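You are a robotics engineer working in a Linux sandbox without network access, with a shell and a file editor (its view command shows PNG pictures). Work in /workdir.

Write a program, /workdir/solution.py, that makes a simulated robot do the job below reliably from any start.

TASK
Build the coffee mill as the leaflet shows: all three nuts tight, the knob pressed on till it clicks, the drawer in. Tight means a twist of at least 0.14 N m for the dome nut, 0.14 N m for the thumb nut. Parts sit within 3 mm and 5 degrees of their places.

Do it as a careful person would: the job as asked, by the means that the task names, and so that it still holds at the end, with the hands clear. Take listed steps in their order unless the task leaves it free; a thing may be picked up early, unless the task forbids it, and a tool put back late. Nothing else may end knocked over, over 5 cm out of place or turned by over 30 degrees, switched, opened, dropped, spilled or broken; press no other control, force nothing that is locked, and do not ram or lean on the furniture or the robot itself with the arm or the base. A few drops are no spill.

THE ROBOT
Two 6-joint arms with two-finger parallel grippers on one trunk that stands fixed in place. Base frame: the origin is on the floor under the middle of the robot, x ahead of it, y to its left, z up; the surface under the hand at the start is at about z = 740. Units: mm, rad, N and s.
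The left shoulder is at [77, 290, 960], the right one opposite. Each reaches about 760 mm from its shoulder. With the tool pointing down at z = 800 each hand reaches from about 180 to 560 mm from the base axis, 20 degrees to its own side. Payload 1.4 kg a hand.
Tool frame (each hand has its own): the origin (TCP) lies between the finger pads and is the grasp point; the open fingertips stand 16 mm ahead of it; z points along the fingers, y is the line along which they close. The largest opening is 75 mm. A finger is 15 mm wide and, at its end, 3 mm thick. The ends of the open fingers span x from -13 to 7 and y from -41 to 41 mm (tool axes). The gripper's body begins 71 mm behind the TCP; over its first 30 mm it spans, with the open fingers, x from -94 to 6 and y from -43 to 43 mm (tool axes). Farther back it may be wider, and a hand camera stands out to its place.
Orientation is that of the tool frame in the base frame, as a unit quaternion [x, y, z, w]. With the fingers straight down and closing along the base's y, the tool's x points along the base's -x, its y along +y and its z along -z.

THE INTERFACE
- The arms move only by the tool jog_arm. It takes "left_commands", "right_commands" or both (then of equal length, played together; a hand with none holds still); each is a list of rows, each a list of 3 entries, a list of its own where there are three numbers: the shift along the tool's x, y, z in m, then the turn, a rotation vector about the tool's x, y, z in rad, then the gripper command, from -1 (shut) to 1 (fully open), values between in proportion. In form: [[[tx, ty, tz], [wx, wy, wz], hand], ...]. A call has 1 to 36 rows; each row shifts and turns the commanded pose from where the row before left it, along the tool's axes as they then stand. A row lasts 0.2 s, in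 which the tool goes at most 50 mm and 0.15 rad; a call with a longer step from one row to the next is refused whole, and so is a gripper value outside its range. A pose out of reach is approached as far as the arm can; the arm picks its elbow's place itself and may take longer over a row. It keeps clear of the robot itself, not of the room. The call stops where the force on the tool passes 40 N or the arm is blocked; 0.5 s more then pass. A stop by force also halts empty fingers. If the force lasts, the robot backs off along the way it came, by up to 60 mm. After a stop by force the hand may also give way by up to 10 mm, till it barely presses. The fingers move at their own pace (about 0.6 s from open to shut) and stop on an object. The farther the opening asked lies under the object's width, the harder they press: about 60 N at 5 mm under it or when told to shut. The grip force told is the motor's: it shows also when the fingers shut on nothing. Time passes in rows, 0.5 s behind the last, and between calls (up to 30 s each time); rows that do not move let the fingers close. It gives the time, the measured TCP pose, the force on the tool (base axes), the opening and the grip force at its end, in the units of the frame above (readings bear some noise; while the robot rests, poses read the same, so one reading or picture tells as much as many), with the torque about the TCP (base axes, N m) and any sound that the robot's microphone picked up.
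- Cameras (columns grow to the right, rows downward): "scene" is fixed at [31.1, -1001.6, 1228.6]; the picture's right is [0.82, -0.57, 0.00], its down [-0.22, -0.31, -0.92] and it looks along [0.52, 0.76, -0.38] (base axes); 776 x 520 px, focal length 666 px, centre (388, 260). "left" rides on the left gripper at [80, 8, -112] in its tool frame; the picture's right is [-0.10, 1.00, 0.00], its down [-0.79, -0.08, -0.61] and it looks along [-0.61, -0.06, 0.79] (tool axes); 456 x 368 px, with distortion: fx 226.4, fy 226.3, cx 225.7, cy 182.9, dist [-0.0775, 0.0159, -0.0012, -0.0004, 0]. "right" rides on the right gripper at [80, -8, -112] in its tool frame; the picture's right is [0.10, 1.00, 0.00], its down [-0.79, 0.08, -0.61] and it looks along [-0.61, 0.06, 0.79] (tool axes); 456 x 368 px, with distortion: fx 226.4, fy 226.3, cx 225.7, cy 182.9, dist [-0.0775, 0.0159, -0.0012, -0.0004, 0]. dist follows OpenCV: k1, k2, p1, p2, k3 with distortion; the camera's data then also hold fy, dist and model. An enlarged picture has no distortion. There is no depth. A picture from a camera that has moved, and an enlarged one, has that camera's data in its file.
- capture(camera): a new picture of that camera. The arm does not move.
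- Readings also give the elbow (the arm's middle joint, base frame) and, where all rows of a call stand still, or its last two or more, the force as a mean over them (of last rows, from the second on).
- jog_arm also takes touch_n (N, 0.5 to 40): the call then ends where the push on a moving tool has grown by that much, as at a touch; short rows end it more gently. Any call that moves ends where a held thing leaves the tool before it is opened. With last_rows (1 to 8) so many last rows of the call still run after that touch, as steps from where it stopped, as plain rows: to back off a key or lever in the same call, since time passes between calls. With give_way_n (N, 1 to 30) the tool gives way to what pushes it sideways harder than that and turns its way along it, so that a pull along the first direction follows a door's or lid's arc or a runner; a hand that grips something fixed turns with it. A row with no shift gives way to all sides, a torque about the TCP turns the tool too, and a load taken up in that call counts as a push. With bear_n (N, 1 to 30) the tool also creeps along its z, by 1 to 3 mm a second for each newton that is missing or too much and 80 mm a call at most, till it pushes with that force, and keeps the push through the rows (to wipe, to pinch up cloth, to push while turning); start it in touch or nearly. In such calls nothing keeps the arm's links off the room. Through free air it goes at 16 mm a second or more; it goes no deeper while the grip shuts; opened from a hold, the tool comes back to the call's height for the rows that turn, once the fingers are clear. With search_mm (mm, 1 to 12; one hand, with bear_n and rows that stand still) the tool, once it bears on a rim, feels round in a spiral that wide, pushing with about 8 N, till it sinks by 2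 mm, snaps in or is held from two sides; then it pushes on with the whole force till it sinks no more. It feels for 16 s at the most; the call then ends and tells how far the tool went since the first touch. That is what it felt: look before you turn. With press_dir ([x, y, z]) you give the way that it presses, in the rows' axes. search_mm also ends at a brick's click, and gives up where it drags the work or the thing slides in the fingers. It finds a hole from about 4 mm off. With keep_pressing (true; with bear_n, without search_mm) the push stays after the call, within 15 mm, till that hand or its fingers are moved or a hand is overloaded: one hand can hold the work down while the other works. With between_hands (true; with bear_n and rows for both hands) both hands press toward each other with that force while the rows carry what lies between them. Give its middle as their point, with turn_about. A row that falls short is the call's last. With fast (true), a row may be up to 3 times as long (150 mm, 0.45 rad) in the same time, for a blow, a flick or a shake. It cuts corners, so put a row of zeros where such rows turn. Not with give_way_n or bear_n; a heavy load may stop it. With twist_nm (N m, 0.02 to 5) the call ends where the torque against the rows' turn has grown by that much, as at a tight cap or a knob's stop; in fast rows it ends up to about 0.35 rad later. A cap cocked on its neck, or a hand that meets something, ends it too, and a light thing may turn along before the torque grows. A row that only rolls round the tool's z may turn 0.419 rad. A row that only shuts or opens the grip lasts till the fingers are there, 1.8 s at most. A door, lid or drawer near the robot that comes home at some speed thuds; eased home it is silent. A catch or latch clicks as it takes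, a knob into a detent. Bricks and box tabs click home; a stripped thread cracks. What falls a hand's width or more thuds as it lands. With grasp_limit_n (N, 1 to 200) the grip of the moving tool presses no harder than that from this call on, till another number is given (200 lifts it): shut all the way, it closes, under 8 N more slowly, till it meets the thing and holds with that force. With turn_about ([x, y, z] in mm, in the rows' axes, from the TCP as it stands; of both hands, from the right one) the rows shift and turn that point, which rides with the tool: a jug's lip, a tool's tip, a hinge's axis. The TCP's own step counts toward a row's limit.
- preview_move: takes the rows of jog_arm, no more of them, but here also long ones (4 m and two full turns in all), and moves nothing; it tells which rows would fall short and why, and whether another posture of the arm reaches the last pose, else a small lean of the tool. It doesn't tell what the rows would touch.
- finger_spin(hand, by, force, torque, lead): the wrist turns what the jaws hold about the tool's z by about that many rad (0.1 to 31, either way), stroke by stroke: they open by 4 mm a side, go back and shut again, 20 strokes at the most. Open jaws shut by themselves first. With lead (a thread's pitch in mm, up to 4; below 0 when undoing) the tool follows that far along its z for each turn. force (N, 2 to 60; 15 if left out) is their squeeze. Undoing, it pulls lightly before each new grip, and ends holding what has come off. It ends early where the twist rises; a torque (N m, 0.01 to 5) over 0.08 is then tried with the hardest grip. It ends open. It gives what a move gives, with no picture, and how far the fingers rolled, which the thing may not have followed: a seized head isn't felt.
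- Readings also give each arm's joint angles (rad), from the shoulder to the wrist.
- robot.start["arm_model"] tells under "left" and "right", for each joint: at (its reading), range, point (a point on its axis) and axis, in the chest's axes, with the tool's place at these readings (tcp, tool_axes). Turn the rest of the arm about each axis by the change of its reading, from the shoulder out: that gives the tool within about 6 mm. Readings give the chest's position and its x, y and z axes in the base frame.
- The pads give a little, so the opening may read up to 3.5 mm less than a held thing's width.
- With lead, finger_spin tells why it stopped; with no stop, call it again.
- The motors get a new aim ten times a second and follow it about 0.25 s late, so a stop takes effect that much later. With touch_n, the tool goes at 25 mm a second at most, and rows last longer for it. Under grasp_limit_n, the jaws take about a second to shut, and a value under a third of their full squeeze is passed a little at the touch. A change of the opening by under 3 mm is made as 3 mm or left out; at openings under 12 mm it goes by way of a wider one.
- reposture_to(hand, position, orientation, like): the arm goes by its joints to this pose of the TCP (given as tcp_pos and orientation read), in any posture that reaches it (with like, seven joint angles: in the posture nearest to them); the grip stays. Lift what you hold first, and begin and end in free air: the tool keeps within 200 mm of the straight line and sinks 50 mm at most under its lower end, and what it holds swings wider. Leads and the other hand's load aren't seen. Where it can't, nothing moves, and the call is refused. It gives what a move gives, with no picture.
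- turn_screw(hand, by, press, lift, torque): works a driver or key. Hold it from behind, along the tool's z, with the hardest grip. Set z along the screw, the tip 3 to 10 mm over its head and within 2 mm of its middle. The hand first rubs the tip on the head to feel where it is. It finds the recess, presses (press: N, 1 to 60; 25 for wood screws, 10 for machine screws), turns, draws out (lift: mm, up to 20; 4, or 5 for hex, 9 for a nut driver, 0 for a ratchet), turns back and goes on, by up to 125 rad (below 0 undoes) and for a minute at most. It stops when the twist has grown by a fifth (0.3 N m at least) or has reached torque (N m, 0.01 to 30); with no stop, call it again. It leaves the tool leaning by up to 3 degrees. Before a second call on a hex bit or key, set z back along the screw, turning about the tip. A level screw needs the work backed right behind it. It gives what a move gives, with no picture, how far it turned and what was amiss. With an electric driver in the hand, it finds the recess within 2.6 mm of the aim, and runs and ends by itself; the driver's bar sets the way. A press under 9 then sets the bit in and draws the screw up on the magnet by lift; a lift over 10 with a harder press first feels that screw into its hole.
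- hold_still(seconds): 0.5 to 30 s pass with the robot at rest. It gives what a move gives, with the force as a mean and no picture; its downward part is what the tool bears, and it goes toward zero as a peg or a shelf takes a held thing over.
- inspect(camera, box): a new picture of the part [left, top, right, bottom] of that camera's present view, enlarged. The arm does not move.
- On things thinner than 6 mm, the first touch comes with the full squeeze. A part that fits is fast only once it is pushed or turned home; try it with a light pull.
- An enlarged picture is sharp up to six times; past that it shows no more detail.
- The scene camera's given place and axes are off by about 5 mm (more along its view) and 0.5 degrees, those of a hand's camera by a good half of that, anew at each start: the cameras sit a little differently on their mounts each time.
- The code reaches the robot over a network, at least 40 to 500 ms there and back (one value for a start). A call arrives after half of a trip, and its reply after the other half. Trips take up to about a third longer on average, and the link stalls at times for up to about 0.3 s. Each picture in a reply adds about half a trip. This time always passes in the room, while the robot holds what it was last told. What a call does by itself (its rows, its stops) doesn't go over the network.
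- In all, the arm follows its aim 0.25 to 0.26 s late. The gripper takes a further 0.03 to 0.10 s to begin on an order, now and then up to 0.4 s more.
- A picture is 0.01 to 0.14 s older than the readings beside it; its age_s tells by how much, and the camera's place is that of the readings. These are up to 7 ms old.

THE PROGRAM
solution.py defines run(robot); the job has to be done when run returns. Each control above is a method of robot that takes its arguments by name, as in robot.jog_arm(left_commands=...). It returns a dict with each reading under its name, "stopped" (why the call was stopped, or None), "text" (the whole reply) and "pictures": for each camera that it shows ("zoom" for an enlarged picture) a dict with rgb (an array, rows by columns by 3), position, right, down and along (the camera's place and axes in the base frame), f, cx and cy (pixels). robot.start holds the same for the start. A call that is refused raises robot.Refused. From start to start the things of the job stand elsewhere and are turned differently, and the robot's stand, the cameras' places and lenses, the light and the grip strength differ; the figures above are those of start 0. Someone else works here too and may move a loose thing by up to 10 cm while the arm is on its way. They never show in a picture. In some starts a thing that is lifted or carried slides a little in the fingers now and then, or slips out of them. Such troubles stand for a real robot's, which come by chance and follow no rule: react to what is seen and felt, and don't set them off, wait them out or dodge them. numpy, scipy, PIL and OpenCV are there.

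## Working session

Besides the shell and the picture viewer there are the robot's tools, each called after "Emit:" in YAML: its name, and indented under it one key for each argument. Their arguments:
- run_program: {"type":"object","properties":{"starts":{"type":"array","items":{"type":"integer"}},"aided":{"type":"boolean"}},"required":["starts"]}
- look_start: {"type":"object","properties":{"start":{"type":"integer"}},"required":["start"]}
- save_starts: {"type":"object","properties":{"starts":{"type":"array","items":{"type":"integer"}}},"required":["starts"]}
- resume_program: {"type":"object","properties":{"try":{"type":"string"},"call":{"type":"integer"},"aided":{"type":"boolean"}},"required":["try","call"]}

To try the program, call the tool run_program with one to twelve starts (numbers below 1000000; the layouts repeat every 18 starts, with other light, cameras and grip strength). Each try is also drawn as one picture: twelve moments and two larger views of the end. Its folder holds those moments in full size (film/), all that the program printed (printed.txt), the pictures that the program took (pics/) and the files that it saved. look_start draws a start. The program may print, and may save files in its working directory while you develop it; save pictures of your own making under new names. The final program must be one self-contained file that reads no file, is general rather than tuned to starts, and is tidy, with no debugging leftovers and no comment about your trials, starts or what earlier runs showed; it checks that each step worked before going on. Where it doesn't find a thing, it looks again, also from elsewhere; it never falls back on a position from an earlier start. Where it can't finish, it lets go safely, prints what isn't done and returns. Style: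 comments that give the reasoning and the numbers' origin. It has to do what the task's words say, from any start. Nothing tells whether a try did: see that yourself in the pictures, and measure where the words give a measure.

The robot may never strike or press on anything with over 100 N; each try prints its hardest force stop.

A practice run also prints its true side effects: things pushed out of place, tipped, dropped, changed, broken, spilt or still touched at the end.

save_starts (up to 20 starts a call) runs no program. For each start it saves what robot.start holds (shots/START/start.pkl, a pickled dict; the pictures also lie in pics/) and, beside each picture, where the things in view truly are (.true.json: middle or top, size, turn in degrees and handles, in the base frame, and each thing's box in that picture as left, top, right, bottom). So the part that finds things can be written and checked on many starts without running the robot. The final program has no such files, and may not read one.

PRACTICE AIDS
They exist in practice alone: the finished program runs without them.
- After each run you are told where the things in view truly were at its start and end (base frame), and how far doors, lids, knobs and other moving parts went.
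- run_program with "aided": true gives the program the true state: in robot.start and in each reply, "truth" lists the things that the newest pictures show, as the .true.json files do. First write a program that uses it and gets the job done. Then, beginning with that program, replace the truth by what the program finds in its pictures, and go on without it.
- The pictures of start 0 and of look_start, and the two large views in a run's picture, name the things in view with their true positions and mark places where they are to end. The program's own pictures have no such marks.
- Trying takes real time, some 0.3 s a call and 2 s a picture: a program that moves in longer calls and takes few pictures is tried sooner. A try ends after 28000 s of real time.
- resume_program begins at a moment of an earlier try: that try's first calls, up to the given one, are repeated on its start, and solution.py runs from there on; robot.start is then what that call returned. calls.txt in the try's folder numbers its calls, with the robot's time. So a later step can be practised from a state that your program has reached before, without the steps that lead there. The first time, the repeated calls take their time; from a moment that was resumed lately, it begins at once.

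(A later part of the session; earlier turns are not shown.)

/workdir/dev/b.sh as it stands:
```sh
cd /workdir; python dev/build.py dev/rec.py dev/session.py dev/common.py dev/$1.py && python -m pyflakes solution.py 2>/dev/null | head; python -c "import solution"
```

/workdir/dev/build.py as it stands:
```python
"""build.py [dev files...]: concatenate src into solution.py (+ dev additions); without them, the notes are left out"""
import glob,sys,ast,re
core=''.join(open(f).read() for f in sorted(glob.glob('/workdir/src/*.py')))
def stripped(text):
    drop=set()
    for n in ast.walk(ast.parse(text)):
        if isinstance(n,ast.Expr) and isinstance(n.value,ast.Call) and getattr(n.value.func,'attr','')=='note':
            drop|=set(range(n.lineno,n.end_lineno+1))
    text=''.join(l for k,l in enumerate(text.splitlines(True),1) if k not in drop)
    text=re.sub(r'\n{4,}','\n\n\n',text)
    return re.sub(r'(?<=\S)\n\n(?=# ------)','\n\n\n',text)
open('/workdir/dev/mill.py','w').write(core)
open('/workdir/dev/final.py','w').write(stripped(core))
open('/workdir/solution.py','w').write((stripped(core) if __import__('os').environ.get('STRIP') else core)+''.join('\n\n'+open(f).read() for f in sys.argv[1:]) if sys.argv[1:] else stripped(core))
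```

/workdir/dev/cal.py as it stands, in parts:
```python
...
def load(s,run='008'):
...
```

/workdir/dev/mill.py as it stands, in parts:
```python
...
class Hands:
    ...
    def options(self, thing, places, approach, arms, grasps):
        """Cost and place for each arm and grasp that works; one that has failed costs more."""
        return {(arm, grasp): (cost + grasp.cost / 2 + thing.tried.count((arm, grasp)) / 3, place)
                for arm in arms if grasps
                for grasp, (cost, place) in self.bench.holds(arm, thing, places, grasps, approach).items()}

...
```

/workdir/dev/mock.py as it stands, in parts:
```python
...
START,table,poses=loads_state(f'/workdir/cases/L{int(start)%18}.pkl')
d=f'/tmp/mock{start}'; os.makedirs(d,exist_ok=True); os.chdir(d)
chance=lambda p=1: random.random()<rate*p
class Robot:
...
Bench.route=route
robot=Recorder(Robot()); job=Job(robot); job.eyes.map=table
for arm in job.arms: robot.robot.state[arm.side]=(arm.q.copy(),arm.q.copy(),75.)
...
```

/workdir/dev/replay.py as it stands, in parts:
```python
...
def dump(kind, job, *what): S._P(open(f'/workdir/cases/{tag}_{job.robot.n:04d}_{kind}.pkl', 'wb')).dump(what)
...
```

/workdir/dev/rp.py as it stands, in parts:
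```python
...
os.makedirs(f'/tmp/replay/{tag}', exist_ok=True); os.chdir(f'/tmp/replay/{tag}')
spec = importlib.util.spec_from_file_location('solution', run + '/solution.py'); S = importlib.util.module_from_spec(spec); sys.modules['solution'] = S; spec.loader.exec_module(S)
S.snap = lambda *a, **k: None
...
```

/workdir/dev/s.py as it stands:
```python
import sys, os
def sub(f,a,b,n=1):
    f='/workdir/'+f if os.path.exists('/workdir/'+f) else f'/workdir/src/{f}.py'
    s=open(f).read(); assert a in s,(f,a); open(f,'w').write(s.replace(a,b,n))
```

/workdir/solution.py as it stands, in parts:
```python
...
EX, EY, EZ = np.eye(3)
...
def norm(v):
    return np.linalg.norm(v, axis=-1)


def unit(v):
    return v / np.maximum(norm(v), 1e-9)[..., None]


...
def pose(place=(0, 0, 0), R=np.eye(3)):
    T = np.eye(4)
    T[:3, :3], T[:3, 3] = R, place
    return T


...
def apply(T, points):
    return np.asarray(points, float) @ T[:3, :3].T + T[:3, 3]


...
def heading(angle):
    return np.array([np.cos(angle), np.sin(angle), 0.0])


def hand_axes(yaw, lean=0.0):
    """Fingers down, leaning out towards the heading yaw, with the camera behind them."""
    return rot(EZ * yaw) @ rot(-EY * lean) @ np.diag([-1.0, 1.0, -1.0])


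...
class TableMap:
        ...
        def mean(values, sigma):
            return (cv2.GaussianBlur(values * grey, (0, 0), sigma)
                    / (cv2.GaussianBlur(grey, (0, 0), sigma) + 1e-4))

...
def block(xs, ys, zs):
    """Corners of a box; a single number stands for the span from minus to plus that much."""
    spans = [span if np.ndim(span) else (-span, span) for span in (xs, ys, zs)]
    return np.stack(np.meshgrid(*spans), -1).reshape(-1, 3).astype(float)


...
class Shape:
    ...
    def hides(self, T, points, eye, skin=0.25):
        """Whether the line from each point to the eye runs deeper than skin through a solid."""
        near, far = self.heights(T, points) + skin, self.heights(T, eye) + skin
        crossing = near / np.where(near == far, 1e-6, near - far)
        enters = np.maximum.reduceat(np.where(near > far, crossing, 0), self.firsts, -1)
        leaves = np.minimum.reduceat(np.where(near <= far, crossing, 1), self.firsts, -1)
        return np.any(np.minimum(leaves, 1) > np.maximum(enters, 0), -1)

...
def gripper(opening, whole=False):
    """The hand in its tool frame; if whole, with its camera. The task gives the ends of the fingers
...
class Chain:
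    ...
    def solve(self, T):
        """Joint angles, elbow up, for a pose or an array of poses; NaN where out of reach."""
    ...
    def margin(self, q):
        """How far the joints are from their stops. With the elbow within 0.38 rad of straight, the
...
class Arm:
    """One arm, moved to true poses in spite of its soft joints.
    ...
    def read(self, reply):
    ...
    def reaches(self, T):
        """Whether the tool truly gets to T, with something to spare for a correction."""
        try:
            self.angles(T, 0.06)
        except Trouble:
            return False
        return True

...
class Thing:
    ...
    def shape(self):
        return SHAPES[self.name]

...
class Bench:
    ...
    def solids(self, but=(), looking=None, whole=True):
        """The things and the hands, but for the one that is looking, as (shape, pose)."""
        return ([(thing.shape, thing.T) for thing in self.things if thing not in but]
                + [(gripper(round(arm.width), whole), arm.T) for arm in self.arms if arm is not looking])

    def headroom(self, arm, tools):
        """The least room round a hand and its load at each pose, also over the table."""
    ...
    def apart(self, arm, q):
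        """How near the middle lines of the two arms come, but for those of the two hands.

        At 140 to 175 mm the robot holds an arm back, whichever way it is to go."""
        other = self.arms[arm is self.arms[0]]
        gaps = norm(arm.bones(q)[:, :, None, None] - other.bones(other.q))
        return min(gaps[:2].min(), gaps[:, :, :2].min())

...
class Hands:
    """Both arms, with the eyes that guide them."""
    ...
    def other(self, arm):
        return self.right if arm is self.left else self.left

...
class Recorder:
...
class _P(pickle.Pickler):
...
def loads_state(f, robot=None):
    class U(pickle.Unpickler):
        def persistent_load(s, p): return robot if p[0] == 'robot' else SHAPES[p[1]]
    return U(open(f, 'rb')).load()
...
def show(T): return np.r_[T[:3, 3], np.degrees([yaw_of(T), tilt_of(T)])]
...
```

```bash
cd /workdir; export OMP_NUM_THREADS=1 OPENBLAS_NUM_THREADS=1; (python dev/mock.py 14 > /tmp/m14.txt 2>&1 &); python dev/mock.py 11 > /tmp/m11.txt 2>&1; sleep 5; cut -c1-200 /tmp/m14.txt | grep -v 'done with'; cut -c1-200 /tmp/m11.txt| grep -v 'done with'; grep site /tmp/mock14/out.txt /tmp/mock11/out.txt; grep -c 'no watcher' /tmp/mock14/out.txt /tmp/mock11/out.txt
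```

```text
hopper True 68; The thumb nut takes a twist of 0.45 N m.
first thumb nut True 241; The thumb nut takes a twist of 0.45 N m.
crank True 114; The dome nut takes a twist of 0.45 N m.
closing of the drawer True 27; 
end 1752 cpu 46

hopper True 67; The thumb nut takes a twist of 0.45 N m.
first thumb nut True 233; The thumb nut takes a twist of 0.45 N m.
crank True 68; The dome nut takes a twist of 0.45 N m.
closing of the drawer True 27; 
end 1675 cpu 75

/tmp/mock14/out.txt:[0 0s] site [ 392.55  137.9   740.   -161.      0.  ] ['ring burr', 'thumb nut', 'spindle', 'sleeve', 'dome nut']
/tmp/mock11/out.txt:[0 0s] site [ 366.32  130.32  740.   -164.      0.  ] ['ring burr', 'setting ring', 'dome nut']
/tmp/mock14/out.txt:1
/tmp/mock11/out.txt:1
```

```bash
cd /workdir; export OMP_NUM_THREADS=1 OPENBLAS_NUM_THREADS=1; grep -B3 -A2 'no watcher' /tmp/mock14/out.txt /tmp/mock11/out.txt | cut -c1-170; grep -c 'no watcher' runs/048_*/out.txt; grep -B2 -A1 'no watcher' runs/048_start90/out.txt | cut -c1-150 | head -12
sed 's/^robot=Recorder/_s=Job.sites; Job.sites=lambda s:[x for x in _s(s) if abs(x[1][0,3]-413)<12 and abs(x[1][1,3]-231)<12]\nrobot=Recorder/; s#/tmp/mock{start}#/tmp/mockb{start}#' dev/mock.py > dev/mockb.py; (python dev/mockb.py 14 > /tmp/m14.txt 2>&1 &) ; python dev/mock.py 5 0.03 1 > /tmp/m5.txt 2>&1; sleep 3;  cut -c1-200 /tmp/m14.txt | grep -v 'done with'; grep -e site -e 'no watcher' /tmp/mockb14/out.txt; cut -c1-200 /tmp/m5.txt| grep -v 'done with'
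```

```text
/tmp/mock14/out.txt-[117 290s] refit ring burr 0.8 [0. 0. 0. 0. 0. 0.] at [ 389.75  -30.03  740.   -135.      0.  ] snap 1
/tmp/mock14/out.txt-[120 295s] shut left [-0.02  0.02  0.01 -0.01 -0.01  0.04] F [0. 0. 0.] w 37.400000000000006 
/tmp/mock14/out.txt-[122 298s] lifted left [-0.13  0.19 -0.73  0.08  0.05 -0.  ] F [0. 0. 0.] w 37.400000000000006 
/tmp/mock14/out.txt:[123 304s] no watcher 3
/tmp/mock14/out.txt-[123 304s] located [True]
/tmp/mock14/out.txt-[123 304s] refit box 0.8 [0. 0. 0. 0. 0. 0.] at [ 394.13  139.69  740.   -160.81    0.  ] snap 1
--
/tmp/mock11/out.txt-[119 287s] refit ring burr 0.8 [0. 0. 0. 0. 0. 0.] at [329.87 570.1  740.   104.95   0.  ] snap 1
/tmp/mock11/out.txt-[122 293s] shut left [ 0.04 -0.   -0.01 -0.01  0.01  0.04] F [0. 0. 0.] w 37.400000000000006 
/tmp/mock11/out.txt-[124 296s] lifted left [-0.08 -0.12 -0.61 -0.06  0.04  0.  ] F [0. 0. 0.] w 37.400000000000006 
/tmp/mock11/out.txt:[127 319s] no watcher 3
/tmp/mock11/out.txt-[127 319s] located [True]
/tmp/mock11/out.txt-[127 319s] refit box 0.8 [0. 0. 0. 0. 0. 0.] at [ 366.88  129.87  740.   -164.13    0.  ] snap 1
runs/048_start100/out.txt:1
runs/048_start101/out.txt:0
runs/048_start103/out.txt:0
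runs/048_start104/out.txt:1
runs/048_start105/out.txt:1
runs/048_start106/out.txt:1
runs/048_start90/out.txt:1
runs/048_start91/out.txt:0
runs/048_start93/out.txt:0
runs/048_start94/out.txt:0
runs/048_start95/out.txt:1
runs/048_start96/out.txt:0
[871 1372s] shut left [ 0.43 -0.1   0.22 -0.41  0.46  0.15] F [ 0.7 -0.4  0.4] w 12.2 
[873 1375s] lifted left [-1.4   1.38 -6.19  0.66  0.58  0.  ] F [-1.7  1.4 -1.7] w 12.2 
[875 1390s] no watcher 3
[876 1390s] located [True]
hopper True 69; The thumb nut takes a twist of 0.45 N m.
first thumb nut True 239; The thumb nut takes a twist of 0.45 N m.
crank True 107; The dome nut takes a twist of 0.45 N m.
dome nut True 266; 
no route 15 left None [-1.3   0.1   1.6   1.4   1.57 -0.  ] [ 0.65  0.27  2.56 -0.51  1.42 -0.5 ] [ 130.87  553.7  1007.49 -105.78  177.91] [350.89  73.81 802.4  102.46 133.64] rooms [np.float64(53.76

no route 15 left knob [ 0.65  0.27  2.56 -0.51  1.42 -0.5 ] [-0.06 -0.02  1.96  1.19  1.02  1.59] [351.29  73.44 802.27 102.5  133.61] [334.06 192.9  996.33 -85.77 149.08] rooms [np.float32(17.738617)
closing of the drawer True 27; 
end 1800 cpu 60

[0 0s] site [ 403.57  233.32  740.   -146.      0.  ] ['lid', 'ring burr', 'thumb nut', 'spindle', 'sleeve', 'setting ring', 'dome nut']
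[148 354s] no watcher 3
[502 1211s] no watcher 3
97 s: trouble with the box: the ring burr is not where it should be.
box True 135; 167 s: trouble with the spindle: the spindle has slipped out of the fingers.
222 s: trouble with the spindle: the spindle is not where it should be.
272 s: trouble with the spindle: the spindle is not where it should be.
hopper True 68; The thumb nut takes a twist of 0.45 N m.
first thumb nut True 287; The thumb nut takes a twist of 0.45 N m.
crank True 118; The dome nut takes a twist of 0.45 N m.
closing of the drawer True 27; 
end 1897 cpu 71
[40 97s] !! TROUBLE the ring burr is not where it should be @ set_box>move_aside>put_down>find_again>miss | 

[66 167s] !! TROUBLE the spindle has slipped out of the fingers @ <lambda>>see_to>set_spindle>bring>go>travel>carry | 

[85 222s] !! TROUBLE the spindle is not where it should be @ <lambda>>see_to>set_spindle>bring>fetch>pick>take>find_again>miss | 

[103 272s] !! TROUBLE the spindle is not where it should be @ <lambda>>see_to>set_spindle>bring>fetch>put_down>find_again>miss | 
```

```bash
cd /workdir; for s in 100 104 105 106 90 95; do echo "== $s"; grep -A16 'no watcher' runs/048_start$s/out.txt | grep -v -e located -e 'refit box' | cut -c1-135 | head -11; done
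```

```text
== 100
[235 407s] no watcher 3
[239 407s] refit ring burr 0.82 [-0.28 -0.35 -0.77 -0.33  0.09  0.4 ] at [ 394.83  160.28  935.17 -126.89    0.78] snap 26
[239 407s] refit ring burr 0.82 [ 0.   -0.02 -0.02 -0.04 -0.02  0.39] at [ 394.83  160.26  935.15 -126.5     0.79] snap 27
[239 407s] refit spindle 0.0 [0. 0. 0. 0. 0. 0.] at [398.19 157.99 791.48   8.5    0.77] snap 28
[246 418s] before left [ 0.07 -0.03  1.85  0.25  0.33  0.06] F [ 0.9 -1.1 -1.9] w 37.8 
[249 421s] inside left [ 0.54 -0.35  0.42  0.52  0.76  0.07] F [-0.4  0.  -1.7] w 37.8  0
[252 424s] pressed left [ 0.07  0.05 -0.1  -0.08  0.26  0.1 ] F [-0.1 -0.2  3.6] w 37.8 
[254 424s] refit ring burr 0.85 [-0.04 -0.15  0.47 -0.41  0.23  0.03] at [ 397.3   160.25  807.91 -127.62    0.41] snap 29
[254 424s] refit ring burr 0.85 [-0.02 -0.04 -0.02 -0.07 -0.    0.02] at [ 397.29  160.21  807.89 -127.6     0.47] snap 30
[254 424s] seat [-0.34 -0.36  0.69  0.19  0.47]
[260 431s] refit ring burr 0.88 [-0.12 -0.52 -0.39 -0.25  0.    0.12] at [ 397.52  160.25  807.92 -127.5     0.51] snap 31
== 104
[913 1846s] no watcher 3
[917 1846s] refit crank 0.79 [-0.6  -0.79 -0.12  0.02 -0.    0.24] at [ 411.57  130.34  935.03 -109.68    0.55] snap 143
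[917 1846s] refit crank 0.78 [-0.01 -0.01 -0.03 -0.   -0.    0.  ] at [ 411.56  130.33  935.   -109.68    0.55] snap 144
[917 1846s] refit spindle 0.57 [ 0.    0.    0.   -0.09  0.25  0.  ] at [413.86 131.03 791.61 -10.02   0.17] snap 145
[923 1857s] before left [-0.49  0.23  2.72  0.26  0.18 -0.02] F [-0.9  0.4 -1.9] w 12.1 
[928 1864s] inside left [ 0.18 -0.46 -1.91  0.12  0.29 -0.03] F [ 0.9 -0.7 -0.7] w 12.1  0
[931 1869s] pressed left [-0.31  0.24 -0.34  0.09  0.06 -0.05] F [ 0.4 -1.5  4.7] w 12.1 
[933 1869s] refit crank 0.75 [-0.06 -0.09 -0.27 -0.04 -0.04 -0.03] at [ 413.87  131.56  911.26 -109.37    0.14] snap 146
[933 1869s] refit crank 0.74 [ 0.    0.   -0.01 -0.03 -0.02  0.01] at [ 413.87  131.57  911.25 -109.36    0.15] snap 147
[933 1869s] seat [-0.29 -0.48 -0.05  0.03  0.15]
[939 1877s] refit crank 0.82 [-0.25 -1.65  1.89 15.07 -3.53 -0.71] at [ 413.83  129.87  913.44 -110.29   15.51] snap 148
== 105
[582 1040s] no watcher 2
[586 1040s] refit hopper 0.33 [-0.88 -0.69 -3.66 -0.22  0.51 -1.19] at [ 400.21  154.96  929.84 -113.96    0.99] snap 56
[586 1040s] refit hopper 0.31 [-0.04  0.11 -0.05  0.08  0.09  0.07] at [ 400.17  155.06  929.79 -113.89    1.03] snap 57
[586 1040s] refit spindle 0.68 [ 0.    0.    0.   -0.87  0.63 -0.  ] at [400.38 153.1  791.67   8.29   1.37] snap 58
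[592 1047s] before left [ 0.29  0.44  2.13 -0.16 -0.01  0.27] F [-0.2  0.9 -2.9] w 18.1 
[603 1058s] inside left [ 0.45 -0.71 -0.12  0.73  0.91  0.07] F [ 0.  -0.1 -3.3] w 18.1  0
[608 1060s] refit hopper 0.47 [-0.47 -0.9   0.23 -0.14 -0.16 -6.57] at [ 401.47  154.04  851.79 -119.09    0.32] snap 60
[608 1060s] refit hopper 0.5 [ 0.17  0.   -0.03  0.01 -0.04 -0.03] at [ 401.64  154.04  851.76 -119.12    0.32] snap 61
[615 1067s] before left [ 0.33 -0.17  2.74  0.06 -0.09  0.11] F [ 0.8 -0.3 -2.8] w 18.1 
[628 1080s] inside left [ 1.72 -0.74 -2.85  0.59  0.19  0.28] F [ 1.4 -1.2 -2.5] w 18.1  0
[632 1084s] pressed left [ 0.86 -1.59  0.16 -0.2  -0.14 -0.09] F [1.9 0.8 2.3] w 18.1 
== 106
[808 1527s] no watcher 4
[812 1527s] refit crank 0.86 [-0.23 -0.8  -0.61 -0.07  0.14 -0.19] at [ 357.81  128.23  934.57 -118.29    0.84] snap 141
[812 1527s] refit crank 0.85 [-0.01 -0.01 -0.03  0.02  0.06 -0.  ] at [ 357.8   128.22  934.54 -118.29    0.89] snap 142
[812 1527s] refit spindle 0.57 [ 0.    0.    0.    0.1   0.37 -0.  ] at [360.96 128.44 791.57 -15.92   0.36] snap 143
[816 1534s] before left [ 0.28  0.08  2.01  0.18 -0.01 -0.09] F [ 0.2  0.1 -0.3] w 12.2 
[824 1545s] inside left [ 0.09 -0.09 -0.18  0.3   0.4  -0.06] F [ 0.2 -0.2 -1.7] w 12.2  0
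[827 1549s] pressed left [ 0.58 -0.01 -0.25  0.06 -0.13 -0.12] F [ 0.  -1.3  0.2] w 12.2 
[829 1549s] refit crank 0.85 [-0.19 -0.24 -0.54 -0.16  0.04 -0.08] at [ 362.    128.99  910.66 -118.1     0.18] snap 144
[829 1549s] refit crank 0.85 [-0.01 -0.02 -0.06 -0.03 -0.01 -0.  ] at [ 361.99  128.97  910.6  -118.1     0.2 ] snap 145
[829 1549s] seat [-0.16  0.34 -0.7  -0.14  0.2 ]
[835 1556s] refit crank 0.87 [ 0.12 -0.78  2.48 13.54 -6.88 -0.54] at [ 362.21  128.37  913.3  -118.65   15.07] snap 146
== 90
[875 1390s] no watcher 3
[879 1390s] refit crank 0.77 [ 0.25  1.2  -1.03 -0.27  0.18  0.12] at [ 388.29  145.55  927.98 -113.86    1.66] snap 145
[879 1390s] refit crank 0.77 [-0.03 -0.01 -0.06  0.01  0.08 -0.  ] at [ 388.26  145.54  927.91 -113.87    1.74] snap 146
[879 1390s] refit spindle 0.0 [0. 0. 0. 0. 0. 0.] at [390.85 142.04 791.29  -9.56   1.02] snap 147
[885 1397s] before left [ 0.29 -0.37  2.93 -0.31  0.13  0.19] F [-0.4  0.6 -1.4] w 12.2 
[891 1403s] inside left [-0.2  -0.17  0.34  0.18  0.4   0.04] F [-1.   1.4 -1.3] w 12.2  0
[894 1406s] pressed left [ 0.05  0.05 -2.56 -0.02  0.26  0.12] F [ 0.8 -1.   0.7] w 12.2 
[896 1406s] refit crank 0.79 [-0.23 -0.29 -0.76 -0.37  0.18  0.08] at [ 390.16  143.22  908.65 -113.87    0.41] snap 148
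[896 1406s] refit crank 0.78 [-0.03 -0.03 -0.06 -0.06  0.09 -0.01] at [ 390.14  143.19  908.59 -113.88    0.52] snap 149
[896 1406s] seat [ 1.27  0.14 -2.71  0.07  0.52]
[902 1411s] refit crank 0.85 [ 0.33  0.31  3.55 14.65 -4.    2.84] at [ 390.76  143.7   912.56 -111.26   14.8 ] snap 150
== 95
[255 473s] no watcher 2
[259 473s] refit ring burr 0.83 [-0.01 -0.34 -0.58 -0.14  0.23 -0.2 ] at [ 379.53  129.71  933.5  -134.65    1.08] snap 24
[259 473s] refit ring burr 0.84 [-0.01  0.03  0.01  0.06  0.04 -0.21] at [ 379.52  129.74  933.52 -134.87    1.1 ] snap 25
[259 473s] refit spindle 0.0 [0. 0. 0. 0. 0. 0.] at [378.23 127.96 791.48 -14.98   0.1 ] snap 26
[265 483s] before left [-0.03 -0.03  2.08  0.29 -0.22 -0.11] F [-0.3 -0.3 -1.7] w 37.2 
[270 488s] inside left [-0.4  -0.19 -1.09  0.68  0.54 -0.11] F [-0.6  0.  -1.8] w 37.2  0
[273 491s] pressed left [ 0.17 -1.77 -1.12 -0.17  0.21 -0.02] F [ 0.8 -1.4  4.1] w 37.2 
[275 491s] refit ring burr 0.82 [ 0.05  0.05  0.34 -0.19 -0.06 -0.19] at [ 378.57  127.21  807.98 -135.1     0.13] snap 27
[275 491s] refit ring burr 0.83 [-0.01 -0.05 -0.04 -0.1   0.   -0.12] at [ 378.56  127.16  807.95 -135.22    0.18] snap 28
[275 491s] seat [ 0.02  1.14  0.75 -0.32  0.18]
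[281 498s] refit ring burr 0.93 [-0.66 -0.56 -0.87 -0.51  0.5  -0.02] at [ 378.75  127.    808.16 -135.32    0.45] snap 29
```

```bash
cd /workdir; export OMP_NUM_THREADS=1 OPENBLAS_NUM_THREADS=1; python - <<'EOF'
s=open('dev/mock.py').read()
s=s.replace("robot=Recorder(Robot())","""_w=Hands.watch
def watch(s,arm,point,but,near=False):
    got=_w(s,arm,point,but,near)
    if got is None:
        import copy
        S._P(open(f'/tmp/nowatch{start}_{s.robot.n}.pkl','wb')).dump((s.bench,arm,point,but))
    return got
Hands.watch=watch
robot=Recorder(Robot())""")
open('dev/mockb.py','w').write(s)
EOF
rm -f /tmp/nowatch*; for L in 14 0 15; do python dev/mockb.py $L >/dev/null 2>&1 & python dev/mockb.py $((L==14?11:L==0?16:10)) > /dev/null 2>&1; wait; done; ls /tmp/nowatch*
cat > dev/t85.py <<'EOF'
import sys,glob; sys.path.insert(0,'/workdir')
import solution as S
from solution import *
for f in sorted(glob.glob('/tmp/nowatch*')):
    bench,arm,point,but=loads_state(f); other=bench.arms[arm is bench.arms[0]]
    print(f,arm.held and arm.held.name,show(arm.T),point)
    home = np.arctan2(*(other.chain.base - point)[1::-1]); probes = point + block(9, 9, (-6, 10)); solids=bench.solids(but, other)
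    across = unit((apply(arm.T, arm.mount[:3, 3]) - point)[:2])
    for swing, slope, distance in product(range(-80, 81, 20),(10,20, 30, 40,50),(270, 330, 390,450)):
        sw,sl=np.radians([swing,slope]); way = heading(home + sw)
        eye = point + distance * (way * np.cos(sl) + EZ * np.sin(sl))
        R = hand_axes(home + sw + np.pi, np.radians(53) - sl); tool = pose(eye - R @ other.mount[:3, 3], R)
        aside = norm((apply(tool, gripper(Arm.OPEN).knots) - point)[:, :2]).min(); q = other.chain.solve(tool)
        if other.chain.margin(q) > 0.1:
            hidden = np.any([shape.hides(T, probes, eye) for shape, T in solids], 0).mean(); ap=bench.apart(other,q); hr=min(bench.headroom(other,[tool]))
            if hidden<0.8 and hr>15 and ap>180 and aside>110: print('   ',swing,slope,distance,'margin %.2f aside %d apart %d hidden %.1f room %d along %.1f'%(other.chain.margin(q),aside,ap,hidden,hr,way[:2]@across),other.reaches(tool))
EOF
python dev/t85.py | head -70
```

```text
/tmp/nowatch10_101.pkl
/tmp/nowatch11_127.pkl
/tmp/nowatch14_123.pkl
/tmp/nowatch15_480.pkl
/tmp/nowatch10_101.pkl ring burr [391.08 158.58 980.99  52.19 165.02] [392.84 160.63 925.  ]
    -20 10 390 margin 0.56 aside 212 apart 238 hidden 0.1 room 20 along -1.0 True
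    -20 20 390 margin 0.61 aside 185 apart 187 hidden 0.1 room 16 along -1.0 True
    -20 30 450 margin 0.12 aside 203 apart 182 hidden 0.1 room 19 along -1.0 True
    0 10 390 margin 0.34 aside 212 apart 254 hidden 0.1 room 24 along -1.0 True
    0 20 450 margin 0.31 aside 241 apart 250 hidden 0.1 room 57 along -1.0 True
    0 30 450 margin 0.23 aside 203 apart 198 hidden 0.0 room 43 along -1.0 True
    20 10 330 margin 0.70 aside 154 apart 214 hidden 0.0 room 15 along -0.9 True
    20 10 390 margin 0.52 aside 212 apart 261 hidden 0.0 room 24 along -0.9 True
    20 10 450 margin 0.38 aside 271 apart 308 hidden 0.0 room 36 along -0.9 True
    20 20 390 margin 0.63 aside 185 apart 211 hidden 0.0 room 16 along -0.9 True
    20 20 450 margin 0.48 aside 241 apart 258 hidden 0.0 room 56 along -0.9 True
    20 30 450 margin 0.14 aside 203 apart 207 hidden 0.0 room 42 along -0.9 True
    40 10 390 margin 0.55 aside 212 apart 272 hidden 0.0 room 36 along -0.6 True
    40 10 450 margin 0.36 aside 271 apart 326 hidden 0.0 room 39 along -0.6 True
    40 20 390 margin 0.29 aside 185 apart 232 hidden 0.0 room 16 along -0.6 True
    40 20 450 margin 0.13 aside 241 apart 278 hidden 0.0 room 69 along -0.6 True
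/tmp/nowatch11_127.pkl ring burr [365.56 129.29 980.98  46.2  165.01] [366.88 129.87 925.  ]
    -20 10 390 margin 0.43 aside 213 apart 249 hidden 0.1 room 21 along -1.0 True
    -20 20 390 margin 0.55 aside 185 apart 198 hidden 0.1 room 16 along -1.0 True
    -20 20 450 margin 0.41 aside 241 apart 244 hidden 0.1 room 17 along -1.0 True
    -20 30 450 margin 0.12 aside 204 apart 193 hidden 0.0 room 26 along -1.0 True
    0 10 390 margin 0.16 aside 213 apart 256 hidden 0.1 room 24 along -1.0 True
    0 20 390 margin 0.36 aside 185 apart 205 hidden 0.1 room 15 along -1.0 True
    0 20 450 margin 0.16 aside 241 apart 252 hidden 0.1 room 45 along -1.0 True
    0 30 450 margin 0.21 aside 204 apart 201 hidden 0.0 room 43 along -1.0 True
    20 10 330 margin 0.55 aside 154 apart 221 hidden 0.0 room 17 along -0.8 True
    20 10 390 margin 0.38 aside 213 apart 267 hidden 0.0 room 25 along -0.8 True
    20 10 450 margin 0.26 aside 271 apart 314 hidden 0.0 room 38 along -0.8 True
    20 20 450 margin 0.39 aside 241 apart 264 hidden 0.0 room 54 along -0.8 True
    20 30 450 margin 0.13 aside 204 apart 214 hidden 0.0 room 45 along -0.8 True
    40 10 390 margin 0.52 aside 213 apart 280 hidden 0.0 room 44 along -0.6 True
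    40 10 450 margin 0.31 aside 271 apart 334 hidden 0.0 room 42 along -0.6 True
    40 20 390 margin 0.30 aside 185 apart 241 hidden 0.0 room 19 along -0.6 True
    40 20 450 margin 0.12 aside 241 apart 287 hidden 0.0 room 76 along -0.6 True
/tmp/nowatch14_123.pkl ring burr [390.96 135.56 980.64  49.   165.27] [394.13 139.69 925.  ]
    -20 10 390 margin 0.51 aside 213 apart 240 hidden 0.1 room 21 along -1.0 True
    -20 20 390 margin 0.60 aside 185 apart 189 hidden 0.1 room 16 along -1.0 True
    -20 20 450 margin 0.45 aside 241 apart 234 hidden 0.1 room 18 along -1.0 True
    -20 30 450 margin 0.12 aside 204 apart 184 hidden 0.1 room 22 along -1.0 True
    0 10 390 margin 0.27 aside 213 apart 255 hidden 0.1 room 22 along -1.0 True
    0 20 450 margin 0.25 aside 241 apart 250 hidden 0.1 room 55 along -1.0 True
    0 30 450 margin 0.22 aside 204 apart 199 hidden 0.0 room 35 along -1.0 True
    20 10 330 margin 0.63 aside 154 apart 216 hidden 0.0 room 16 along -0.8 True
    20 10 390 margin 0.46 aside 213 apart 263 hidden 0.0 room 23 along -0.8 True
    20 10 450 margin 0.32 aside 271 apart 310 hidden 0.0 room 26 along -0.8 True
    20 20 390 margin 0.59 aside 185 apart 213 hidden 0.0 room 16 along -0.8 True
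    20 20 450 margin 0.46 aside 241 apart 259 hidden 0.0 room 43 along -0.8 True
    20 30 450 margin 0.14 aside 204 apart 209 hidden 0.0 room 41 along -0.8 True
    40 10 390 margin 0.54 aside 213 apart 274 hidden 0.0 room 36 along -0.6 True
    40 10 450 margin 0.35 aside 271 apart 329 hidden 0.0 room 39 along -0.6 True
    40 20 390 margin 0.30 aside 185 apart 234 hidden 0.0 room 16 along -0.6 True
    40 20 450 margin 0.13 aside 241 apart 280 hidden 0.0 room 69 along -0.6 True
/tmp/nowatch15_480.pkl crank [400.34 123.57 954.74  89.87 179.84] [401.16 155.25 925.  ]
    -20 10 330 margin 0.73 aside 155 apart 201 hidden 0.1 room 18 along -0.6 True
    -20 10 390 margin 0.56 aside 213 apart 244 hidden 0.1 room 23 along -0.6 True
    -20 20 390 margin 0.61 aside 186 apart 199 hidden 0.1 room 33 along -0.6 True
    -20 30 450 margin 0.12 aside 204 apart 197 hidden 0.0 room 23 along -0.6 True
    0 10 390 margin 0.34 aside 213 apart 271 hidden 0.2 room 26 along -0.9 True
    0 20 390 margin 0.51 aside 186 apart 223 hidden 0.2 room 21 along -0.9 True
    0 20 450 margin 0.31 aside 242 apart 271 hidden 0.2 room 32 along -0.9 True
    0 30 450 margin 0.23 aside 204 apart 222 hidden 0.1 room 26 along -0.9 True
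    20 10 330 margin 0.70 aside 155 apart 220 hidden 0.1 room 17 along -1.0 True
    20 10 390 margin 0.52 aside 213 apart 267 hidden 0.1 room 26 along -1.0 True
    20 10 450 margin 0.38 aside 272 apart 314 hidden 0.1 room 37 along -1.0 True
    20 20 390 margin 0.62 aside 186 apart 219 hidden 0.1 room 20 along -1.0 True
    20 20 450 margin 0.48 aside 242 apart 266 hidden 0.1 room 30 along -1.0 True
    20 30 450 margin 0.13 aside 204 apart 217 hidden 0.4 room 56 along -1.0 True
    40 10 390 margin 0.55 aside 213 apart 262 hidden 0.2 room 27 along -1.0 True
    40 10 450 margin 0.36 aside 272 apart 311 hidden 0.2 room 39 along -1.0 True
```

```bash
cd /workdir; export OMP_NUM_THREADS=1 OPENBLAS_NUM_THREADS=1; python - <<'EOF'
import sys; sys.path.insert(0,'dev')
from s import sub
sub('60_hands','(240, 300, 390) if near else (270, 330, 390))','(240, 300, 390) if near else (270, 330, 390, 450))')
sub('60_hands','''                if hidden < 0.8:
                    options.append((2 * hidden + (way[:2] @ across) ** 2 + abs(swing) / 4 + slope / 2
                                    + distance / 600, tool))
''','''                if hidden < 0.8:        # the farthest places show least, and are the last resort
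                    options.append((2 * hidden + (way[:2] @ across) ** 2 + abs(swing) / 4 + slope / 2
                                    + distance / 600 + 3 * (distance > 400), tool))
''')
EOF
STRIP=1 sh dev/b.sh e8; for p in "14 0 0:11 0 0" "15 0.03 2:10 0.03 3" "2 0.02 4:17 0.02 5" "7 0 0:8 0 0" "9 0 0:12 0 0"; do a=${p%:*}; b=${p#*:}; python dev/mock.py $a > /tmp/ma.txt 2>&1 & python dev/mock.py $b > /tmp/mb.txt 2>&1; wait; for f in a b; do echo "== $p $f"; grep -e False -e '^end' -e 'trouble' -e Error /tmp/m$f.txt | sed 's/.* s: //' | cut -c1-130; done; done
```

```text
== 14 0 0:11 0 0 a
end 1764 cpu 67
== 14 0 0:11 0 0 b
end 1687 cpu 98
== 15 0.03 2:10 0.03 3 a
trouble with the box: the box is not where it should be.
trouble with the lid: the lid does not go in.
trouble with the crank: the crank has slipped out of the fingers.
trouble with the crank: the crank has slipped out of the fingers.
trouble with the drawer: the box is not where it should be.
end 2239 cpu 54
== 15 0.03 2:10 0.03 3 b
trouble with the box: the lid is not where it should be.
trouble with the hopper: the hopper does not go in.
trouble with the first thumb nut: the thumb nut is not where it should be.
trouble with the first thumb nut: the fingers have missed the thumb nut.
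trouble with the knob: the knob is not where it should be.
end 2156 cpu 67
== 2 0.02 4:17 0.02 5 a
trouble with the second thumb nut: the thumb nut has slipped out of the fingers.
trouble with the second thumb nut: the thumb nut was not found.
trouble with the drawer: the drawer has slipped out of the fingers.
end 1843 cpu 56
== 2 0.02 4:17 0.02 5 b
trouble with the lid: the box is not where it should be.
end 1638 cpu 40
== 7 0 0:8 0 0 a
end 1610 cpu 48
== 7 0 0:8 0 0 b
end 1729 cpu 56
== 9 0 0:12 0 0 a
end 1657 cpu 49
== 9 0 0:12 0 0 b
end 1649 cpu 54
```

```bash
cd /workdir; export OMP_NUM_THREADS=1 OPENBLAS_NUM_THREADS=1; sh dev/b.sh e8; sed -i "s#run + '/solution.py'#os.environ.get('SOL', run + '/solution.py')#" dev/rp.py; grep -l closer runs/048_*/out.txt; grep -m2 closer runs/048_start{103,105,94,100}/out.txt | cut -c1-120
(SOL=/workdir/solution.py timeout 200 python dev/rp.py runs/048_start90 150 > /tmp/r1.txt 2>&1 &); SOL=/workdir/solution.py timeout 200 python dev/rp.py runs/048_start105 520 > /tmp/r2.txt 2>&1; cat /tmp/r1.txt /tmp/r2.txt; for s in 90 105; do n=$(wc -l < /tmp/replay/048_start$s/out.txt); echo $s $n; diff <(head -$n runs/048_start$s/out.txt | sed 's/cpu.*//') <(sed 's/cpu.*//; ' /tmp/replay/048_start$s/out.txt) | grep -v snap | head -6 | cut -c1-160; tail -2 /tmp/replay/048_start$s/out.txt | cut -c1-150; done
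```

```text
runs/048_start101/out.txt
runs/048_start103/out.txt
runs/048_start105/out.txt
runs/048_start95/out.txt
runs/048_start103/out.txt:[54 114s] closer dome nut 0.62 [ 576.05 -147.38  740.      0.38    0.  ] snap 1
runs/048_start103/out.txt:[1222 2012s] closer knob 0.62 [ 351.46 -253.41  748.99 -170.19   76.  ] snap 182
runs/048_start105/out.txt:[140 273s] closer spindle 0.58 [345.31 481.96 755.48 114.04  95.  ] snap 4
runs/048_start105/out.txt:[261 475s] closer spindle 0.55 [345.11 482.15 755.48 113.93  95.  ] snap 10
90 33
8c8
---
10c10
---
14c14
---
== checkpoint box: call 149 t=285.1 cpu=61
[149 285s] plan spindle 4 2 relay (np.float64(2.15), 'left', 6, array([364.76, 387.33, 755.48, 119.87,  95.  ]), '->', array([ 543.5 ,  421.98,  755.4
105 95
8c8
---
10c10
---
14c14
---
== checkpoint spindle: call 517 t=945.3 cpu=176
[517 945s] plan ring burr 6 4 direct (np.float64(2.02), 'left', 0, array([571.01, 247.01, 740.  , 107.05,   0.  ]), '->', array([400.94, 155.58, 807.2
```

```bash
cd /workdir; python dev/build.py; python -c "import solution"; wc -l solution.py; grep -n -i -e 'note' -e 'open(' -e pickle -e dbg -e truth solution.py; python dev/names.py solution.py | grep -v 'unused local'; cp -r src /tmp/src049; cp solution.py /tmp/solution049.py; tail -62 solution.py
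```

```text
2980 solution.py
unused globals ['run']
unknown attrs ['equations', 'inspect', 'jog_arm', 'neighbors', 'reduceat', 'simplices', 'start']
unused members []
        self.find_drawer(None)
        drawer.home = drawer.seat[1, 3] > -69.8 - 2
        if not drawer.home:
            raise Trouble("the drawer is not shut")

    # The whole

    def steps(self):
        """Each step as its name and what does it."""
        def part(name, put_on):
            return name, lambda: self.see_to(name, put_on)

        return [("box", self.set_box), part("spindle", self.set_spindle), part("ring burr", self.set_burr),
                part("hopper", self.set_hopper),
                ("first thumb nut", lambda: self.set_thumb_nut(STUDS[0])),
                ("second thumb nut", lambda: self.set_thumb_nut(STUDS[1])),
                part("lid", self.set_lid), part("sleeve", self.slip_on), part("setting ring", self.slip_on),
                part("crank", self.set_crank), ("dome nut", self.set_dome_nut), ("knob", self.press_knob),
                ("drawer", self.set_drawer), ("closing of the drawer", self.shut_drawer)]

    def start_afresh(self):
        """With empty hands, and a new look at everything."""
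        for move, arm in product((self.let_go, self.park), self.arms[::-1]):
            if self.bench.things:
                move(arm)
        self.take_stock()

    def report(self, news):
        print(f"{max(arm.reply['time'] for arm in self.arms):.0f} s: {news}.")

    def attempt(self, name, step):
        """Gives whether the step has worked out, in a few tries.

        A refused call, or a reckoning that fails on poor pictures, counts as any other trouble."""
        for tries in range(6):
            try:
                if tries or not self.bench.things:
                    self.start_afresh()
                step()
            except Exception as trouble:
                self.report(f"trouble with the {name}: {trouble}")
            else:
                self.report(f"done with the {name}")
                return True
        return False

    def retire(self):
        """Let go and draw both hands clear, as far as each can."""
        for move, arm in product((self.let_go, self.park), self.arms[::-1]):
            try:
                move(arm)
            except Exception as trouble:
                self.report(f"trouble in drawing the {arm.side} hand back: {trouble}")


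def run(robot):
    job = Job(robot)
    steps = job.steps()
    while steps and job.attempt(*steps[0]):
        del steps[0]
    job.retire()
    print("Not done: " + ", ".join(name for name, _ in steps) if steps else "The mill is built.")
```

```bash
cd /workdir; python -c "
import pickle
s=pickle.load(open('runs/048_start90/start.pkl','rb')); print(repr(s['time']))
l=pickle.load(open('runs/048_start90/log.pkl','rb')); print(all('time' in e[3] for e in l if e[1]=='jog_arm'), repr(l[-1][3]['time']))"; ps aux | grep -c 'dev/'; free -m | head -2; df -h /workdir | tail -1
```

```text
0.0
True 2110.8
4
               total        used        free      shared  buff/cache   available
Mem:            3984         428        2987          13         851        3556
/dev/vda        252G   14G   68G  17% /
```

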